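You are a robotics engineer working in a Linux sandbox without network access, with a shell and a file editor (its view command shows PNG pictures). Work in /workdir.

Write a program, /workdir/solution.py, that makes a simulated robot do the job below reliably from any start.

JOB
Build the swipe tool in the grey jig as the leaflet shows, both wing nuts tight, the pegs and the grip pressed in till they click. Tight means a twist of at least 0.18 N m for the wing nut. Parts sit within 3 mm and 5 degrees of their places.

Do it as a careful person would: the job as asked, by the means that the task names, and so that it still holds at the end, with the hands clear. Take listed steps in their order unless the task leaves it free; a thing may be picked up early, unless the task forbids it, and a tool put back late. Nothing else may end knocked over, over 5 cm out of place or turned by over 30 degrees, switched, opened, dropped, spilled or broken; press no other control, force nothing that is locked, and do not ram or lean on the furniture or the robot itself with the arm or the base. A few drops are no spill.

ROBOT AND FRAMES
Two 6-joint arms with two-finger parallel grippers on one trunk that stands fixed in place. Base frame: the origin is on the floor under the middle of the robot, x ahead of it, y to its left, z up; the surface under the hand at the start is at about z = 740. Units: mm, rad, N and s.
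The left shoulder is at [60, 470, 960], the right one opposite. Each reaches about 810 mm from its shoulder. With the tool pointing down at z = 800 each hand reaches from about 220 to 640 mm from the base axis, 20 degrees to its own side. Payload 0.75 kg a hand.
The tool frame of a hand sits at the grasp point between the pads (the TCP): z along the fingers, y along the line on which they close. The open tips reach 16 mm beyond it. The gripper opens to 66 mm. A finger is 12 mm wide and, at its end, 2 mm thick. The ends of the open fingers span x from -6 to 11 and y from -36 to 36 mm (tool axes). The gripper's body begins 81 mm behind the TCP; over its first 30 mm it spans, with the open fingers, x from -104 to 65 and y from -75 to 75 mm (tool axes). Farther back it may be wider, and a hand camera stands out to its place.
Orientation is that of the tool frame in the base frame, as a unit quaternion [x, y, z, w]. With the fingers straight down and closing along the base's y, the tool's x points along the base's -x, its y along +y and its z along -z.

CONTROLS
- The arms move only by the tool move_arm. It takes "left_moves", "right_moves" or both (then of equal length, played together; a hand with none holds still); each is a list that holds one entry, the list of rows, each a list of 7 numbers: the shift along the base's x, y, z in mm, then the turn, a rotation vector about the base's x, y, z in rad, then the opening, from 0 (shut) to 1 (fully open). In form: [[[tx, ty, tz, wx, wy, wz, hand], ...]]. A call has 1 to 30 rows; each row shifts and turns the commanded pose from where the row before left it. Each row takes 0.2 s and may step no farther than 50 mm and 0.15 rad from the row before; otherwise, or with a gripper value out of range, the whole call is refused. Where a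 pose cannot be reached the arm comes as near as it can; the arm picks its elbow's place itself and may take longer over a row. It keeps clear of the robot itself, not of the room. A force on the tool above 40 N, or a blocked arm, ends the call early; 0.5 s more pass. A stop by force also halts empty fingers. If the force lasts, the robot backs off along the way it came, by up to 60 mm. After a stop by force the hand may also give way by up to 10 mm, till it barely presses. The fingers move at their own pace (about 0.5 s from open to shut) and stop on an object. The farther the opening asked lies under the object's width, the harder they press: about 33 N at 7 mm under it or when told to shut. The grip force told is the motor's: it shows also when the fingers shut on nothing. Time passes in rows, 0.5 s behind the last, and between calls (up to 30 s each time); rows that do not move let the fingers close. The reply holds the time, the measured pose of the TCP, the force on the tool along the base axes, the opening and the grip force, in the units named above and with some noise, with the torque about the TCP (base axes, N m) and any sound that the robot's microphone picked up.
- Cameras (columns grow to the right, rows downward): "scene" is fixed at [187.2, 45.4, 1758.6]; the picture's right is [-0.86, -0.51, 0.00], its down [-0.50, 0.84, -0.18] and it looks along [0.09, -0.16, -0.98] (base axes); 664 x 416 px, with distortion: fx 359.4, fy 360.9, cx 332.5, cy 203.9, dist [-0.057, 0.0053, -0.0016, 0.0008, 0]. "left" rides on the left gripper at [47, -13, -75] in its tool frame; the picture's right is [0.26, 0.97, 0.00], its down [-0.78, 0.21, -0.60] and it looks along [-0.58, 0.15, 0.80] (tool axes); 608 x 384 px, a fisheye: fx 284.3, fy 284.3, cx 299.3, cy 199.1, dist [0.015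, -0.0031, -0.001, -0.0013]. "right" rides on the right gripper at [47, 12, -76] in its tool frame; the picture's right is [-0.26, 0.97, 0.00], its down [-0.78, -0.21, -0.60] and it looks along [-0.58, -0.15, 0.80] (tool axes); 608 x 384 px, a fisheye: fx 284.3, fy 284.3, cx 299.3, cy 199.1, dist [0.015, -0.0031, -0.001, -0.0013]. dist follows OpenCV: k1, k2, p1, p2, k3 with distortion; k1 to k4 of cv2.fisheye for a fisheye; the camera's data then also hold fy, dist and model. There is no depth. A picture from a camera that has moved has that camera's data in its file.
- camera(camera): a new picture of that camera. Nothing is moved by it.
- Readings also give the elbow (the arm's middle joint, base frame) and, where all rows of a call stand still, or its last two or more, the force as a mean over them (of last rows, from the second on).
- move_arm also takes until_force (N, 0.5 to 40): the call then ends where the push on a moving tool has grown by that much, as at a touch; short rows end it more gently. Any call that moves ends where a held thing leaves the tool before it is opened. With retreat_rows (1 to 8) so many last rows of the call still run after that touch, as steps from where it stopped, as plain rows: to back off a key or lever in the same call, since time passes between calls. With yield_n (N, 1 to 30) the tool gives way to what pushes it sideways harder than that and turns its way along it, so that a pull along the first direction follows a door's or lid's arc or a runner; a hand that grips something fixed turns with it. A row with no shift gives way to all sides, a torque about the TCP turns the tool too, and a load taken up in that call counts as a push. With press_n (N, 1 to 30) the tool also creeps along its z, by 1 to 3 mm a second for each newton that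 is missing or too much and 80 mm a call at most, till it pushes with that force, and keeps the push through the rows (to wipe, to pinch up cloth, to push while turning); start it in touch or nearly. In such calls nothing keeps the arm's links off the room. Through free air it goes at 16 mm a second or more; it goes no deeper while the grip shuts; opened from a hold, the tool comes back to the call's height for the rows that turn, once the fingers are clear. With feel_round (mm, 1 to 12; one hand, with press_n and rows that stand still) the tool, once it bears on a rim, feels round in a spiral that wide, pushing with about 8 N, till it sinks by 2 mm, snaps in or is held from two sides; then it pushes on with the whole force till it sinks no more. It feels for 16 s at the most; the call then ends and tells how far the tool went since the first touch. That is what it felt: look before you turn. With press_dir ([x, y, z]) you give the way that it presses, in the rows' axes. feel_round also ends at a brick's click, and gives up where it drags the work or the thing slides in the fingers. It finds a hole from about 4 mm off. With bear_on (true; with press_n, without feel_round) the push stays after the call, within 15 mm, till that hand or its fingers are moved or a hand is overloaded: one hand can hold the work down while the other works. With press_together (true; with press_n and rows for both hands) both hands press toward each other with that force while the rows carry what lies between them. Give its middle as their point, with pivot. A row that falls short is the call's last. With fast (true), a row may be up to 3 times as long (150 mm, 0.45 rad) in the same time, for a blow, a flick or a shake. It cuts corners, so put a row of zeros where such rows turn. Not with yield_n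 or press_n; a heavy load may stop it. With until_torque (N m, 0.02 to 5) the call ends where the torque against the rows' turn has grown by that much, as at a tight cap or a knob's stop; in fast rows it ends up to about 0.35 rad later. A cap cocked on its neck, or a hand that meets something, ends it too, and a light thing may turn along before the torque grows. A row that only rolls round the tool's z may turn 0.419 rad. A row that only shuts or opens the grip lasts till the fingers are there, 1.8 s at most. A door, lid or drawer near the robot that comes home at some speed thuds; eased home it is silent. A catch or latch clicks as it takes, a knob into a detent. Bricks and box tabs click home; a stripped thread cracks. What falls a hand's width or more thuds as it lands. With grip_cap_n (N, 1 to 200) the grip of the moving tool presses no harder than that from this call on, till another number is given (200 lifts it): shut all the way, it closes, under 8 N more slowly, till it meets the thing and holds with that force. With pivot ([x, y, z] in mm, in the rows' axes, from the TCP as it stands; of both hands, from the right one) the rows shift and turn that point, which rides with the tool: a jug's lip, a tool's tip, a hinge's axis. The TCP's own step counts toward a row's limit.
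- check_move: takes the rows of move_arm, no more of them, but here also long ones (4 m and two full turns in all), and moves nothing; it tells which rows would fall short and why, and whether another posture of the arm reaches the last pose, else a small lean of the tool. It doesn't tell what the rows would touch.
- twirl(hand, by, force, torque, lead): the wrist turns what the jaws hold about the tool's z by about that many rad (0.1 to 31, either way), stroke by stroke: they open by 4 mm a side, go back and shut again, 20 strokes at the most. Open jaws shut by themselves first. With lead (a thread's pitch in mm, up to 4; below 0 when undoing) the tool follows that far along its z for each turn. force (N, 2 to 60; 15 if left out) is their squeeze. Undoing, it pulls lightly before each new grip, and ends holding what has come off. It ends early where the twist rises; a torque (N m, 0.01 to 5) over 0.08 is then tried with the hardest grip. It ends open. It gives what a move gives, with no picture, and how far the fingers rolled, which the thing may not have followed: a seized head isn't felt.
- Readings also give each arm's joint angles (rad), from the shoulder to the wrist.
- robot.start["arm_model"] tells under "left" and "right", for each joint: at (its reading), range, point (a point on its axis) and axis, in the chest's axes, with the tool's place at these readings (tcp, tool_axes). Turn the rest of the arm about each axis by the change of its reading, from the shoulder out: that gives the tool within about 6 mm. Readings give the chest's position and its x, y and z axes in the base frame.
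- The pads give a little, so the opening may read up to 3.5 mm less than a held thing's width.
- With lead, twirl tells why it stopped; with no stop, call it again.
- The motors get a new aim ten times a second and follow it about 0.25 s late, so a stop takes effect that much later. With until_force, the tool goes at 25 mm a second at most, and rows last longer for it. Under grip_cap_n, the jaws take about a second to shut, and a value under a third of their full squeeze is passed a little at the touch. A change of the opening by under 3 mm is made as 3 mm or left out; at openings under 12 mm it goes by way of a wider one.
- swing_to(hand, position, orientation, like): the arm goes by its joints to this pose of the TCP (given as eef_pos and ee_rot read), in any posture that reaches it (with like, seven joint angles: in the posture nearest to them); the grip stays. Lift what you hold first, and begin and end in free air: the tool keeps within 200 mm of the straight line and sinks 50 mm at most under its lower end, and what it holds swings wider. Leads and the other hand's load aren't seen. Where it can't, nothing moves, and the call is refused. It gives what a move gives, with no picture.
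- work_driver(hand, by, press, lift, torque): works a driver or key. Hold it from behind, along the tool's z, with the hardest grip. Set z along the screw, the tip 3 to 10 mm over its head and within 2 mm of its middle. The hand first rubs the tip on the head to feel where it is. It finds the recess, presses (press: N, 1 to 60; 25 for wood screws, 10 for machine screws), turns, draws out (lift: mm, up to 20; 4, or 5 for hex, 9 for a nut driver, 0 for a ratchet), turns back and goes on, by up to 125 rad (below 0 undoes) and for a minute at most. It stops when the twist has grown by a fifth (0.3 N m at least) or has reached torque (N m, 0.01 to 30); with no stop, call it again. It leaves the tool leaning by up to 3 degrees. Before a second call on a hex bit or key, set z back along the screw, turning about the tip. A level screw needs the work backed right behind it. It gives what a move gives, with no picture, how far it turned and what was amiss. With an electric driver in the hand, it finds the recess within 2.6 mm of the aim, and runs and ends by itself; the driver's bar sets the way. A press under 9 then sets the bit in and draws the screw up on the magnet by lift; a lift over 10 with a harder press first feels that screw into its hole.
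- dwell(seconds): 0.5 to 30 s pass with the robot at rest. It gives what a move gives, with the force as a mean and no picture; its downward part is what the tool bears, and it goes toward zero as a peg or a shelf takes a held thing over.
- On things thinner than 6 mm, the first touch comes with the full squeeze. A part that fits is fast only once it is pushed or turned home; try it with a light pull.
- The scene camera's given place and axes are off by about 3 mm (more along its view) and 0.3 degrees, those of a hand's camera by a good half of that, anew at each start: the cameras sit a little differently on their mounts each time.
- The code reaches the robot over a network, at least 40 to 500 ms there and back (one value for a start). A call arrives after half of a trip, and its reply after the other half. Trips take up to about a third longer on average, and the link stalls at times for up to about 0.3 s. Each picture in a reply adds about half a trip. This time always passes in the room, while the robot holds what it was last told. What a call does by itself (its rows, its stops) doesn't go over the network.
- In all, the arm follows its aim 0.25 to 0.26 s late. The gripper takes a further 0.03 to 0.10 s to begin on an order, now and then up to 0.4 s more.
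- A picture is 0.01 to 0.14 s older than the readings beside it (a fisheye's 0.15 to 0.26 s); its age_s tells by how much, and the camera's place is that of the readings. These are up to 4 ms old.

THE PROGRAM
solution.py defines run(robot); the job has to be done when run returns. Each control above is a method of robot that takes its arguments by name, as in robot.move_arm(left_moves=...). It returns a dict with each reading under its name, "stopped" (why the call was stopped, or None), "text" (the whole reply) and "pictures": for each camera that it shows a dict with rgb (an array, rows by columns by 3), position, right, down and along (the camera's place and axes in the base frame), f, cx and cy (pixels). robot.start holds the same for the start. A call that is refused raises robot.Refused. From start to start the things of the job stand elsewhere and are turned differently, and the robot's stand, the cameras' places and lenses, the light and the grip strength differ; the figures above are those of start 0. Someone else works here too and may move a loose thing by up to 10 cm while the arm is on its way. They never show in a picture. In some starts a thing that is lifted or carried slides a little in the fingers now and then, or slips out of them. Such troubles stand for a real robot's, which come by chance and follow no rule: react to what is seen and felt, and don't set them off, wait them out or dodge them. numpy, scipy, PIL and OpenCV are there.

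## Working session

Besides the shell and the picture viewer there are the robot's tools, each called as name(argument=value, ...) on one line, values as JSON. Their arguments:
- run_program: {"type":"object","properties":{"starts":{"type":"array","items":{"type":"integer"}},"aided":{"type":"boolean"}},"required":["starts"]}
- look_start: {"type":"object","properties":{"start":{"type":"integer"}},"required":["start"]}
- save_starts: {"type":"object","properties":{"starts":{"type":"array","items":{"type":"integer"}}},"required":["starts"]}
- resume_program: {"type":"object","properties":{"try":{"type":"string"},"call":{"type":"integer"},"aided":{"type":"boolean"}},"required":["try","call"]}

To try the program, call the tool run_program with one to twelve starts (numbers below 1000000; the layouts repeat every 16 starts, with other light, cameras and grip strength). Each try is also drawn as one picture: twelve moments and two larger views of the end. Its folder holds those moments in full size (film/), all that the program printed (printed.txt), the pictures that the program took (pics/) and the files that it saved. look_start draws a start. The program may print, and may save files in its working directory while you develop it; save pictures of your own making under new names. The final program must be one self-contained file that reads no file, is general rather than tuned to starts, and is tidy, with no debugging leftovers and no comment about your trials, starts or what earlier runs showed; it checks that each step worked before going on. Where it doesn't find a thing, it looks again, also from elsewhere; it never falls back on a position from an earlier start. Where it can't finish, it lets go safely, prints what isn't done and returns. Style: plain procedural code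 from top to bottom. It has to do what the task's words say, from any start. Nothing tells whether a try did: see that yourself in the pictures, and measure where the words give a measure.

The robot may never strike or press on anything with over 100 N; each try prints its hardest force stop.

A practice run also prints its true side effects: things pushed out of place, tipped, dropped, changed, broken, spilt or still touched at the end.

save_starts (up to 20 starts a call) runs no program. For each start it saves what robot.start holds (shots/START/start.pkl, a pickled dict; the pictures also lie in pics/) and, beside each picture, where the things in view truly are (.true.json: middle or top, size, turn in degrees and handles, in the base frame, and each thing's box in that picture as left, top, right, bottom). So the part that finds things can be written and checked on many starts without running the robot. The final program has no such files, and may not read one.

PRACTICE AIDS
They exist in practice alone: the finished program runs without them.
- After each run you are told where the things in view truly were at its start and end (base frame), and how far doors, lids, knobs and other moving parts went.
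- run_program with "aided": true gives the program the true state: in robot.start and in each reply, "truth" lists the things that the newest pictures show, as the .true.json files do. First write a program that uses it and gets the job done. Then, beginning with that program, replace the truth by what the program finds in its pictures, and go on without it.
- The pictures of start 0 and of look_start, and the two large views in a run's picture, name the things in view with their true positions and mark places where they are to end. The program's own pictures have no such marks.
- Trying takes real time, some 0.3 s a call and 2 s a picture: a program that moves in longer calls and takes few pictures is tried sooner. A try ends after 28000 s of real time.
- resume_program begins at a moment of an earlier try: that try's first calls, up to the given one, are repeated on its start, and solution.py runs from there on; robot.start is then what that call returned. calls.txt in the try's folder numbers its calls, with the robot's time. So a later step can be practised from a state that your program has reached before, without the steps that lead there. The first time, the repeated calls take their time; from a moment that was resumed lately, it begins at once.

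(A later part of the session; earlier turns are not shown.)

```bash
cat /tmp/bash_jobs.1000/508b54b2529b/rc 2>/dev/null; ps aux | grep -c tstock; cd /workdir/dev; wc -l src/*.py exp/common.py dbg.py; cat src/00_head.py src/10_math.py src/20_arm.py
```

```text
0
1
   26 src/00_head.py
   79 src/10_math.py
  216 src/20_arm.py
  167 src/30_cam.py
   28 src/35_shapes.py
   58 src/36_parts.py
   29 src/37_hand.py
  110 src/40_calib.py
   68 src/42_search.py
   68 src/45_find.py
   99 src/50_move.py
   64 src/55_survey.py
  100 src/60_grasp.py
  109 src/62_stock.py
   87 src/65_plan.py
   68 src/70_carry.py
   90 exp/common.py
   53 dbg.py
 1519 total
"""Builds the swipe tool in its jig: sheet, rubber strip, clamp bar, wing nuts, pegs, grip.

The jig serves as a calibration target: every hand-camera picture of it refines the arms' joint
offsets, so that all poses here are true poses in the base frame (mm, rad). Parts are located by
fitting their edges to the pictures.
"""
import cv2
import numpy as np
from scipy.spatial import ConvexHull
from scipy.spatial.transform import Rotation

X, Y, Z = np.eye(3)
DOWN = np.diag([-1.0, 1.0, -1.0])
TABLE = 740.0


class Record:
    def __init__(self, **fields):
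        vars(self).update(fields)


class Failed(Exception):
    """A step did not work."""


world = Record(dice=np.random.default_rng(0))
# ---------------------------------------------------------------- poses

def rot(vector):
    return cv2.Rodrigues(np.asarray(vector, float))[0]


def turn(axis, degrees):
    return rot(np.asarray(axis, float) * np.radians(degrees))


def pose(rotation=np.eye(3), position=(0, 0, 0)):
    T = np.eye(4)
    T[:3, :3], T[:3, 3] = rotation, position
    return T


def shift(x, y, z):
    return pose(position=(x, y, z))


def raised(T, height):
    return shift(0, 0, height) @ T


def spin(axis, degrees):
    return pose(turn(axis, degrees))


def inv(T):
    return pose(T[:3, :3].T, -T[:3, :3].T @ T[:3, 3])


def apply(T, points):
    return np.asarray(points, float) @ T[:3, :3].T + T[:3, 3]


def unit(v):
    return v / (np.linalg.norm(v, axis=-1, keepdims=True) + 1e-12)


def gap(A, B):
    """Shift and rotation vector that lead from pose B to pose A."""
    return np.r_[A[:3, 3] - B[:3, 3], Rotation.from_matrix(A[:3, :3] @ B[:3, :3].T).as_rotvec()]


def small(twist):
    """Pose of a shift and rotation vector, or a stack of such."""
    T = np.zeros(twist.shape[:-1] + (4, 4))
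    T[..., :3, :3] = Rotation.from_rotvec(twist[..., 3:].reshape(-1, 3)).as_matrix().reshape(T[..., :3, :3].shape)
    T[..., :3, 3], T[..., 3, 3] = twist[..., :3], 1
    return T


def blend(A, B, share):
    d = gap(B, A) * share
    return pose(rot(d[3:]) @ A[:3, :3], A[:3, 3] + d[:3])


def adjoint(T):
    """Carries a twist from the frame T to the frame that T is given in."""
    R = T[:3, :3]
    return np.block([[R, np.cross(T[:3, 3], R.T).T], [np.zeros((3, 3)), R]])


def facing(heading, lean=0.0, roll=0.0):
    """Tool pointing down, its tip leaning towards the heading (camera side low), all in degrees."""
    return turn(Z, heading) @ turn(Y, -lean) @ turn(X, roll) @ DOWN


def bearing(v):
    return np.degrees(np.arctan2(v[1], v[0]))


def angle(a, b):
    return np.degrees(np.arccos(np.clip(unit(a) @ unit(b), -1, 1)))


def wrap(degrees, period=360):
    return (degrees + period / 2) % period - period / 2
# ---------------------------------------------------------------- arms

JOINT_AXES = (2, 1, 1, 2, 1, 2)
JOINT_LOW = np.array([-2.8, -1.3, 0.34, -2.85, 0.22, -2.9])
JOINT_HIGH = np.array([2.8, 1.4, 2.6, 2.85, 2.1, 2.9])
JOINT_NOISE = np.array([1.8, 1.8, 3, 6, 4, 7]) * 1e-3
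BACK_OFF = np.array([8, 26, 20, 22, 18, 22]) * 1e-3
BIAS_LIMIT = np.array([8, 8, 10, 0.04, 0.04, 0.04])
JOINT_STIFFNESS = np.array([200, 280, 260, 90, 90, 10]) * 1e3
FULL_OPEN = 66.0
FINGERTIP, PAD = np.array([3.5, 0, 14.5]), np.array([3.5, 0, 11.5])


def chain(arm, angles):
    """Nominal tool pose, and the twist of each joint, for the given joint angles."""
    R, point, twists = np.eye(3), arm.shoulder, np.zeros((6, 6))
    for i, length in enumerate((0, arm.upper, arm.fore, 0, 0, arm.hand)):
        a = R[:, JOINT_AXES[i]]
        twists[:, i] = (point[1] * a[2] - point[2] * a[1], point[2] * a[0] - point[0] * a[2],
                        point[0] * a[1] - point[1] * a[0], *a)
        R = rot(a * angles[i]) @ R
        point = point + length * R[:, 2]
    return pose(R, point), twists


def nominal_pose(arm, angles):
    return chain(arm, angles)[0]


def nominal_angles(arm, T):
    """Elbow-up joint angles for one nominal tool pose or a stack of them."""
    d = T[..., :3, 3] - arm.hand * T[..., :3, 2] - arm.shoulder
    a0, out = np.arctan2(d[..., 1], d[..., 0]), np.hypot(d[..., 0], d[..., 1])
    cosine = (out ** 2 + d[..., 2] ** 2 - arm.upper ** 2 - arm.fore ** 2) / (2 * arm.upper * arm.fore)
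    a2 = np.arccos(np.clip(cosine, -1, 1))
    a1 = np.arctan2(out, d[..., 2]) - np.arctan2(arm.fore * np.sin(a2), arm.upper + arm.fore * np.cos(a2))
    c0, s0, c, s = np.cos(a0), np.sin(a0), np.cos(a1 + a2), np.sin(a1 + a2)
    back = np.stack([c0 * c, s0 * c, -s, -s0, c0, 0 * c, c0 * s, s0 * s, c], -1)
    M = back.reshape(a0.shape + (3, 3)) @ T[..., :3, :3]
    return np.stack([a0, a1, a2, np.arctan2(M[..., 1, 2], M[..., 0, 2]),
                     np.arccos(np.clip(M[..., 2, 2], -1, 1)), np.arctan2(M[..., 2, 1], -M[..., 2, 0])], -1)


def footing(arm):
    """How the whole arm truly stands, against its nominal place."""
    return shift(*arm.shoulder) @ small(world.state[arm.states[18:]]) @ shift(*-arm.shoulder)


def tool_at(arm, angles):
    return footing(arm) @ nominal_pose(arm, angles)


def angles_for(arm, T):
    return nominal_angles(arm, inv(footing(arm)) @ T)


def slack(arm, angles):
    """Distance of true joint angles from the nearest limit; negative where a pose is out of reach."""
    angles = angles - world.state[arm.states[:6]]
    return (np.minimum(angles - JOINT_LOW, JOINT_HIGH - angles) * (1, 2, 1, 1, 1, 1)).min(-1)


def reach(arm, tools):
    return slack(arm, angles_for(arm, tools))


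def read_pose(name, reply):
    return pose(Rotation.from_quat(reply[name + "_ee_rot"]).as_matrix(), reply[name + "_eef_pos"])


def make_arm(name, index, start):
    model = start["arm_model"][name]
    chest = pose(np.array(start["chest axes"]).T, start["chest position"])
    shoulder, elbow, wrist, tcp = apply(chest, model["point"] + [model["tcp"]])[[1, 3, 5, 7]]
    arm = Record(name=name, shoulder=shoulder, upper=np.linalg.norm(elbow - shoulder),
                 fore=np.linalg.norm(wrist - elbow), hand=np.linalg.norm(tcp - wrist),
                 side=np.sign(shoulder[1]), states=24 * index + np.arange(24), held=None, parked=False,
                 oriented=False)
    reading = pose(Rotation.from_matrix(chest[:3, :3] @ np.transpose(model["tool_axes"])).as_matrix(), tcp)
    arm.mount = inv(reading) @ camera_pose(start["pictures"][name])
    arm.reading = arm.aim = arm.last_look = nominal_angles(arm, reading)
    arm.width = arm.opening = FULL_OPEN
    arm.way, arm.bias, arm.landings = np.zeros(6), np.zeros(6), 0
    arm.droop = np.array([0, -0.018, 0, 0, 0, 0])
    arm.play = np.array([2.7, 11, 8.3, 2.5, 4.5, 2]) * 1e-3
    arm.doubt = np.tile(np.diag([0.005, 0.0012]) ** 2, (6, 1, 1))
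    arm.command = nominal_pose(arm, arm.reading + arm.droop)
    return arm


def offsets(arm, reading):
    """True minus read joint angles; the local part fades away from where it was last seen."""
    state = world.state[arm.states]
    return state[:6] + state[12:18] * np.exp(-np.linalg.norm(reading - arm.last_look) / LOCAL_RANGE)


def true_angles(arm):
    return arm.reading + offsets(arm, arm.reading)


def tool(arm):
    return tool_at(arm, true_angles(arm))


def note(reply):
    for arm in world.arms:
        arm.reading = nominal_angles(arm, read_pose(arm.name, reply))
        arm.width = reply[arm.name + "_width"]
    world.reply = reply


def send(arm, commands, **options):
    """Plays commanded poses, one to a row, at the arm's present opening."""
    rows = []
    for T in commands:
        step = gap(T, arm.command)
        parts = int(np.ceil(max(np.linalg.norm(step[:3]) / 48, np.linalg.norm(step[3:]) / 0.14, 1)))
        step = np.r_[(step[:3] / parts).round(1), (step[3:] / parts).round(4)]
        rows += [[*map(float, step), float(np.clip(arm.opening / FULL_OPEN, 0, 1))]] * parts
        arm.command = pose(rot(parts * step[3:]) @ arm.command[:3, :3], arm.command[:3, 3] + parts * step[:3])
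    heard = ""
    for first in range(0, len(rows), 30):
        reply = world.robot.move_arm(**{arm.name + "_moves": [rows[first:first + 30]]}, **options)
        note(reply)
        heard += reply["text"]
        trace(arm, rows[first:first + 30], reply)  # DBG
        if reply["stopped"]:
            arm.aim, arm.way = arm.reading, np.zeros(6)
            arm.command = nominal_pose(arm, arm.reading + arm.droop)
            arm.doubt[:, 0, 0] += 0.01 ** 2
            break
    return Record(stopped=reply["stopped"], text=heard)


def learn_play(arm, before):
    """Each joint trails its command by droop + way * play; both are tracked from the readings."""
    lag, travel = arm.aim + arm.droop + arm.way * arm.play - arm.reading, arm.reading - before
    arm.doubt += np.linalg.norm(travel) * np.diag([0.003, 0.0003]) ** 2
    for j in np.flatnonzero((travel * arm.way > 0.015) & (abs(arm.aim - arm.reading) < 0.04)):
        h = np.array([1, arm.way[j]])
        miss = lag[j] - h @ (arm.droop[j], arm.play[j])
        gain = arm.doubt[j] @ h / (h @ arm.doubt[j] @ h + JOINT_NOISE[j] ** 2)
        arm.droop[j] += gain[0] * miss
        arm.play[j] = np.clip(arm.play[j] + gain[1] * miss, 0.001, 0.03)
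        arm.doubt[j] -= np.outer(gain, h @ arm.doubt[j])


def drive(arm, path, learn=True, **options):
    """Follows true joint angles, leading each joint by its play in the way that it turns."""
    before, commands = arm.reading, []
    arm.aim, arm.way = arm.reading, np.zeros(6)
    for angles in path:
        step = angles - offsets(arm, angles - world.state[arm.states[:6]]) - arm.aim
        step[abs(step) < 3e-4] = 0
        arm.aim, arm.way = arm.aim + step, np.where(step == 0, arm.way, np.sign(step))
        commands.append(nominal_pose(arm, arm.aim + arm.droop + arm.way * arm.play))
    result = send(arm, commands + commands[-1:], **options)
    if learn and not result.stopped:
        learn_play(arm, before)
    return result


def line(arm, A, B, step=25.0):
    """Joint angles along the straight way between two tool poses."""
    d = gap(B, A)
    rows = int(np.ceil(max(np.linalg.norm(d[:3]), 250 * np.linalg.norm(d[3:]), 1e-3) / step))
    return angles_for(arm, np.array([blend(A, B, (k + 1) / rows) for k in range(rows)]))


def sweep(a, b):
    """Joint angles along the straight way between two postures."""
    rows = int(np.ceil(max((abs(b - a) * [600, 600, 500, 250, 300, 250]).max(), 1) / 28))
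    return a + np.outer(np.arange(1, rows + 1) / rows, b - a)


def jacobian(arm, point):
    """Shift of a point and turn of the tool per joint angle."""
    twists = adjoint(footing(arm)) @ chain(arm, true_angles(arm))[1]
    return np.vstack([twists[:3] + np.cross(twists[3:].T, point).T, twists[3:]])


def land(arm, T, point=PAD, tolerance=0.5, tries=8):
    """Comes down to T along one short way, so that the joints' play repeats and can be aimed off."""
    back = angles_for(arm, raised(T, 14)) - angles_for(arm, T)
    back = np.where(back < 0, -1, 1) * np.maximum(abs(back), BACK_OFF)
    target = T @ shift(*point)
    for attempt in range(tries):
        aim = pose(rot(arm.bias[3:]) @ T[:3, :3], target[:3, 3] + arm.bias[:3]) @ shift(*-point)
        drive(arm, angles_for(arm, aim) + np.outer((1, 1, 0.45, 0), back), learn=False)
        miss = gap(target, tool(arm) @ shift(*point))
        arm.bias = np.clip(arm.bias + miss / (1.15 + 0.6 * min(arm.landings, 3)), -BIAS_LIMIT, BIAS_LIMIT)
        arm.landings += 1
        error = np.linalg.norm(miss * (1, 1, 0.3, 15, 15, 25))
        if error < tolerance * (1 + 0.08 * attempt):
            break
    return error


def sink(arm, depth, step=6.0, up=Z):
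    """Lowers the command straight down from a landing."""
    rows = int(abs(depth) / step) + 1
    return send(arm, [shift(*-up * depth * min(k / rows, 1)) @ arm.command for k in range(1, rows + 2)])


def move(arm, T, step=25.0, **options):
    """Moves the tool straight to T."""
    path = line(arm, tool(arm), T, step)
    if slack(arm, path).min() < -0.1:
        raise Failed(f"the {arm.name} arm cannot reach that far")
    return drive(arm, path, **options)


def set_fingers(arm, opening, force=200, rows=3):
    arm.opening = opening
    send(arm, [arm.command] * rows, grip_cap_n=force)
    return arm.width
```

```bash
cd /workdir/dev; cat src/30_cam.py src/35_shapes.py src/36_parts.py src/37_hand.py
```

```text
# ---------------------------------------------------------------- cameras and edge fitting

def camera_pose(picture):
    U, _, V = np.linalg.svd(np.c_[picture["right"], picture["down"], picture["along"]])
    return pose(U @ V, picture["position"])


def project(view, points):
    """Pixels of points given in the frame of a fisheye camera."""
    r = np.hypot(points[..., 0], points[..., 1]) + 1e-9
    t = np.arctan2(r, points[..., 2])
    scale = t * np.polyval(view.lens, np.minimum(t, 1.5) ** 2) / r
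    return view.centre + view.focal * scale[..., None] * points[..., :2]


def pixels(view, points):
    return project(view, apply(inv(view.pose), points))


def in_frame(view, uv, border=4):
    size = np.array(view.rgb.shape[1::-1])
    inside = ((uv > border) & (uv < size - 1 - border)).all(-1)
    return inside & (np.linalg.norm(uv - view.centre, axis=-1) < 1.02 * view.focal[0])


def sample(image, uv):
    uv = uv.astype(np.float32)
    return cv2.remap(image, uv[..., 0], uv[..., 1], cv2.INTER_CUBIC, borderMode=cv2.BORDER_REPLICATE)


def edge(a, b, out, faces=(Z, Z), sharp=True, step=3.0, radius=0.0, key=(0, 0, 0)):
    """Samples of a straight edge: place, tangent, outward side, both face normals, sharpness, rounding,
    and the colour in which the inner side outshines the outer (zero if unknown)."""
    a, b = np.array(a, float), np.array(b, float)
    count = max(1, round(np.linalg.norm(b - a) / step))
    points = a + np.outer((np.arange(count) + 0.5) / count, b - a)
    return np.c_[points, np.tile(np.r_[unit(b - a), out, faces[0], faces[1], sharp, radius, key], (count, 1))]


def circle(centre, radius, count=24):
    a = (np.arange(count) + 0.5) * 2 * np.pi / count
    return np.add(centre, radius * np.c_[np.cos(a), np.sin(a), 0 * a])


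def hole(centre, radius, key=(0, 0, 0), face=Z):
    rim = circle(centre, radius * 1.02, 16)
    return np.vstack([edge(a, b, unit(centre - (a + b) / 2), (face, face), key=key)
                      for a, b in zip(rim, np.roll(rim, 1, 0))])


def box(x, y, z):
    return np.array([(a, b, c) for a in x for b in y for c in z], float)


def post(x, y, radius, low, high):
    return np.vstack([circle((x, y, low), radius), circle((x, y, high), radius)])


def hull_edges(points, step=1.5, crease=180, radius=0.0, key=(0, 0, 0)):
    """Edge samples of a convex solid; those bent by more than crease degrees show from the front too."""
    hull, found = ConvexHull(points), []
    for i, corners in enumerate(hull.simplices):
        for k, j in enumerate(hull.neighbors[i]):
            faces = hull.equations[i, :3], hull.equations[j, :3]
            bend = angle(*faces)
            if i < j and bend > 1:
                a, b = points[np.delete(corners, k)]
                found.append(edge(a, b, unit(faces[0] + faces[1]), faces, bend > crease, step, radius, key))
    return np.vstack(found)


def make_shape(solids, edges=None):
    """A rigid shape made of convex solids."""
    planes = [np.unique(ConvexHull(points).equations.round(5), axis=0) for points in solids]
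    boxes = [((points.max(0) + points.min(0)) / 2, np.ptp(points, axis=0) / 2) for points in solids]
    return Record(solids=solids, planes=planes, boxes=boxes, edges=edges)


def hidden(points, eye, shape, T, margin):
    """Which points the shape at pose T, grown by the margin, hides from the eye."""
    back = inv(T)
    points, eye = apply(back, points), apply(back, eye)
    result = np.zeros(len(points), bool)
    for planes in shape.planes:
        height = points @ planes[:, :3].T + planes[:, 3] - margin
        rate = (eye - points) @ planes[:, :3].T
        crossing = -height / np.where(rate == 0, 1e-9, rate)
        enter = np.where(rate < 0, crossing, 0).max(1).clip(0)
        result |= enter < np.where(rate >= 0, crossing, 1).min(1).clip(None, 1)
    return result


def outlining(E, eyes):
    """Which edge samples show as edges from an eye, or several, given in the shape's frame."""
    first, second = [eyes @ faces.T > (E[:, :3] * faces).sum(1) for faces in (E[:, 9:12], E[:, 12:15])]
    return (first != second) | (first & (E[:, 15] > 0))


def visible_edges(view, shape, T):
    eye = view.pose[:3, 3]
    E = shape.edges[outlining(shape.edges, apply(inv(T), eye))]
    points = apply(T, E[:, :3])
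    shown = in_frame(view, pixels(view, points)) & ~hidden(points, eye, shape, T, -0.05)
    for other, place, margin in view.covers:
        if other is not shape:
            shown[shown] = ~hidden(points[shown], eye, other, place, margin)
    return E[shown]


def edge_geometry(view, T, E):
    """Pixel, outward image normal and derivative by the shape's own twist for each edge sample."""
    relative = inv(view.pose) @ T
    points = apply(relative, E[:, :3])
    uv = project(view, points)
    D = np.stack([(project(view, points + 0.01 * axis) - uv) / 0.01 for axis in relative[:3, :3].T], -1)
    tangent = unit(np.einsum("nij,nj->ni", D, E[:, 3:6]))
    normal = np.c_[-tangent[:, 1], tangent[:, 0]]
    slope = np.einsum("ni,nij->nj", normal, D)
    side = np.where((slope * E[:, 6:9]).sum(1) < 0, -1, 1)[:, None]
    uv = uv + normal * side * E[:, 16:17] * np.linalg.norm(slope, axis=1, keepdims=True)
    return uv, normal * side, np.c_[slope, np.cross(E[:, :3], slope)] * side


def find_edges(view, key, uv, normal, spread):
    """Offset and strength of the likeliest image edge along each normal."""
    steps = np.arange(-np.ceil(3 * spread) - 2, np.ceil(3 * spread) + 2.1, 0.5)
    along = normal[:, None, ::-1] * (-0.8, 0.8)
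    probe = uv[:, None] + steps[:, None] * normal[:, None]
    colours = sum(sample(view.rgb, probe + k * along) for k in (-1, 0, 1)) / 3
    light = colours ** 2 / (2 * colours.mean((1, 2), keepdims=True) + 20)
    fall, steps = light[:, :-2] - light[:, 2:], steps[1:-1]
    fall = np.where(key.any(1)[:, None], np.einsum("nsc,nc->ns", fall, key), np.sqrt((fall ** 2).mean(2)))
    peaks = np.zeros_like(fall)
    peaks[:, 1:-1] = fall[:, 1:-1] * ((fall[:, 1:-1] >= fall[:, :-2]) & (fall[:, 1:-1] > fall[:, 2:]))
    merit = np.sqrt(peaks.clip(0)) * np.exp(-0.5 * (steps / (1.7 * spread)) ** 2)
    best, each = merit.argmax(1).clip(1, len(steps) - 2), np.arange(len(uv))
    a, b, c = fall[each, best - 1], fall[each, best], fall[each, best + 1]
    offset = steps[best] + 0.5 * np.clip(0.5 * (a - c) / np.minimum(a - 2 * b + c, -1e-6), -1, 1)
    return offset, np.where(merit.max(1) > 0, b, 0)


def fit(views, shape, guess, covariance, faint=10.0):
    """Fits the shape's edges to the views, held to the guess by its covariance (own-frame twist)."""
    T, stiffness, spread = guess, np.linalg.inv(covariance), None
    result = Record(pose=guess, information=np.zeros((6, 6)), count=0, share=0.0)
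    for _ in range(10):
        seen = [(view, visible_edges(view, shape, T)) for view in views]
        seen = [(view, *edge_geometry(view, T, E), E[:, 17:]) for view, E in seen if len(E) > 3]
        if not seen:
            break
        J = np.vstack([item[3] for item in seen])
        if spread is None:
            spread = np.clip(np.sqrt(((J @ covariance) * J).sum(1).mean()), 1.0, 9.0)
        offset, strength = np.hstack([find_edges(view, key, uv, n, spread) for view, uv, n, _, key in seen])
        drift, step = gap(inv(guess) @ T, np.eye(4)), np.zeros(6)
        for _ in range(5):
            miss = offset - J @ step
            weight = np.clip(strength / faint, 0, 1) ** 2 / (1 + (miss / (0.8 * spread)) ** 2) ** 2
            weighted = J.T * weight / (1.2 * spread) ** 2
            step = np.linalg.solve(weighted @ J + stiffness, weighted @ offset - stiffness @ drift)
        T = T @ small(step)
        good = (abs(offset - J @ step) < 0.9) & (strength > 0.4 * faint)
        result = Record(pose=T, information=weighted @ J, count=good.sum(), share=good.mean())
        if spread <= 0.6:
            break
        spread = max(0.6, 0.68 * spread)
    return result
# ---------------------------------------------------------------- shapes

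STUD, PEG_HOLE, GRIP_HOLES = 36.0, 82.0, (-58.0, -122.0)
STUD_TOP, PLATE_TOP, JIG_FOOT = 24.5, -9.0, -21.0


def paddle_shape():
    edges = [edge((15, -91, 0), (15, 91, 0), X), edge((-150, -8, 0), (-150, 8, 0), -X)]
    for s in (-1, 1):
        edges += [edge((-15, 16 * s, 0), (-15, 91 * s, 0), -X), edge((-11, 95 * s, 0), (11, 95 * s, 0), s * Y),
                  edge((-143, 14 * s, 0), (-17, 14 * s, 0), s * Y), hole((0, PEG_HOLE * s, -0.85), 3.35)]
    edges += [hole((x, 0, -0.85), 3.35) for x in GRIP_HOLES]
    solids = [box((-15, 15), (-95, 95), (-8, -1)), box((-150, -15), (-14, 14), (-8, -1))]
    edges = np.vstack(edges)
    edges[:, 17] = 1
    return make_shape(solids + [post(0, STUD * s, 3.5, 0, STUD_TOP) for s in (-1, 1)], edges)


def jig_shape():
    solids = [box((-168.25, 33.25), (-110.3, 110.3), (JIG_FOOT, -10.9))]
    edges = hull_edges(solids[0], 5, radius=1.75, key=(-0.4, -0.4, -0.2))
    for s in (-1, 1):
        solids += [box((-27, -15), (60 * s, 90 * s), (-8, 0)), box((-14, 14), (95 * s, 105 * s), (-8, 0)),
                   box((-145, -125), (14 * s, 24 * s), (-8, 0))]
    return make_shape(solids, edges[edges[:, 2] > -11])


PADDLE, JIG = paddle_shape(), jig_shape()
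def rounded(x, y, z, corner):
    """Points of a slab with rounded upright corners."""
    centres = box((x[0] + corner, x[1] - corner), (y[0] + corner, y[1] - corner), z)
    return np.vstack([circle(centre, corner * 1.01, 16) for centre in centres])


def strip_shape(x, thickness, key, crease=180):
    """Origin: on the underside, midway between the holes; the length runs along y."""
    edges = [hull_edges(rounded(x, (-65, 65), (0, thickness), 3), 2.5, crease, key=key)]
    edges += [hole((0, STUD * s, thickness), 3.45) for s in (-1, 1)]
    return make_shape([box((x[0] + 0.9, x[1] - 0.9), (-64.1, 64.1), (0, thickness))], np.vstack(edges))


def nut_shape():
    """Origin: middle of the underside; the wings stand along y."""
    profile = ((5.5, 1.4), (13.6, 5.5), (16, 12.3), (15.1, 18), (10.1, 18), (5.5, 8.1))
    solids = [np.array([(x, y * s, z) for y, z in profile for x in (-1.4, 1.4)]) for s in (-1, 1)]
    solids.append(post(0, 0, 6.85, 0, 8.1))
    edges = [hull_edges(points, crease=70) for points in solids]
    edges += [hole((0, 0, 8.1), 3.2, (1, 0, 0)), hole((0, 0, 0), 3.2, (1, 0, 0), -Z)]
    return make_shape(solids, np.vstack(edges))


def peg_shape():
    """Origin: where the pin leaves the body; the pin points down."""
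    solids = [np.vstack([post(0, 0, 7, 0, 21.5), circle((0, 0, 23.3), 6.25), circle((0, 0, 24.05), 4.4)]),
              np.vstack([post(0, 0, 2.9, -6.5, 0), circle((0, 0, -7.6), 1.9)])]
    return make_shape(solids, np.vstack([hull_edges(points, crease=70) for points in solids]))


def grip_shape():
    """Origin: middle of the underside; the length runs along x."""
    body = np.vstack([rounded((inset - 48, 48 - inset), (inset - 13, 13 - inset), (z, 14 - z), 4 - inset)
                      for z, inset in ((-0.1, 3), (1.1, 1.1), (3, 0))])
    solids = [body, post(-32, 0, 2.7, -8, 0), post(32, 0, 2.7, -8, 0)]
    return make_shape(solids, np.vstack([hull_edges(points, 2, key=(-1.5, 0.75, 0.75)) for points in solids]))


SHEET = strip_shape((-12, 44), 2, (1, -1.2, 0.2))
RUBBER = strip_shape((-10, 10), 3, (-1, 0, 0))
BAR = strip_shape((-11, 11), 6, (0, 0, 0), 70)
NUT, PEG, GRIP = nut_shape(), peg_shape(), grip_shape()


def furniture_shape(solids, unseen=()):
    return make_shape([*solids, *unseen], np.vstack([hull_edges(points, 4, 60) for points in solids]))


def leaflet_shape():
    """Origin: middle of the board's foot; the room behind the board counts as filled."""
    edges = [edge((0, -210, 2), (0, 210, 2), -X, (-X, -X), step=4)]
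    edges += [edge((0, y, 0), (0, y, 200), np.sign(y) * Y, (-X, -X), step=4) for y in (-210, 210)]
    return make_shape([box((-5, 400), (-215, 215), (0, 335))], np.vstack(edges))


LEAFLET = leaflet_shape()
BLOCK = furniture_shape([box((-90, 90), (-62, 62), (0, 14))], [post(*p, 2.5, 14, 21) for p in box((-60, 60), (-33, 33), (0,))[:, :2]])
REST = furniture_shape([box((-60, 60), (-82, 82), (0, 4))] + [box((43 * s, 53 * s), (-82, 82), (4, 20)) for s in (-1, 1)])
FINGER_SECTIONS = np.array([(-58, -28, 30, 6, 29), (-43, -28, 30, 5, 29), (-35, -22, 22, 4.5, 26),
                            (-20, -16, 18, 3.3, 20.5), (0, -7, 13, 1.8, 10), (14.6, -1.5, 8.5, 0.6, 2)])


def finger_section(z, across=2):
    """Points round one finger at the depth z; y counts outwards from the opening."""
    x0, x1, y0, y1 = [np.interp(z, FINGER_SECTIONS[:, 0], column) for column in FINGER_SECTIONS.T[1:]]
    return box(np.linspace(x0, x1, across), (y0, y1), (z,))


FINGER = make_shape([np.vstack([finger_section(z) for z in depths]) for depths in ((14.6, 0, -20, -35), (-35, -43, -58))])
FINGER_POINTS = np.vstack([finger_section(z, 3) for z in (14.6, 11, 7, 3, -2, -8, -14, -20, -28, -36, -45, -58)])
BODY_POINTS = np.vstack([box((-22, 22), np.linspace(-75, 75, 7), (-75, -110)), box((40, 63), (-26, 0, 26), (-72, -105)),
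                         box((-104, -80, -55), (-27, 27), (-100, -140)), circle((0, 0, -150), 45, 8),
                         circle((0, 0, -200), 50, 8), circle((0, 0, -245), 40, 8)])


def finger_poses(T, width):
    return [T @ np.diag([1.0, s, 1, 1]) @ shift(0, width / 2, 0) for s in (1, -1)]


def finger_covers(view):
    return [(FINGER, T, 1.2) for T in finger_poses(view.tool, view.width)]


def covers(view):
    """Everything known that can hide something in a view."""
    things = [(thing.shape, where(thing), 1) for thing in world.parts + world.furniture if thing.kind]
    return finger_covers(view) + [(PADDLE, paddle_pose(), 1), (JIG, jig_pose(), 0)] + things
```

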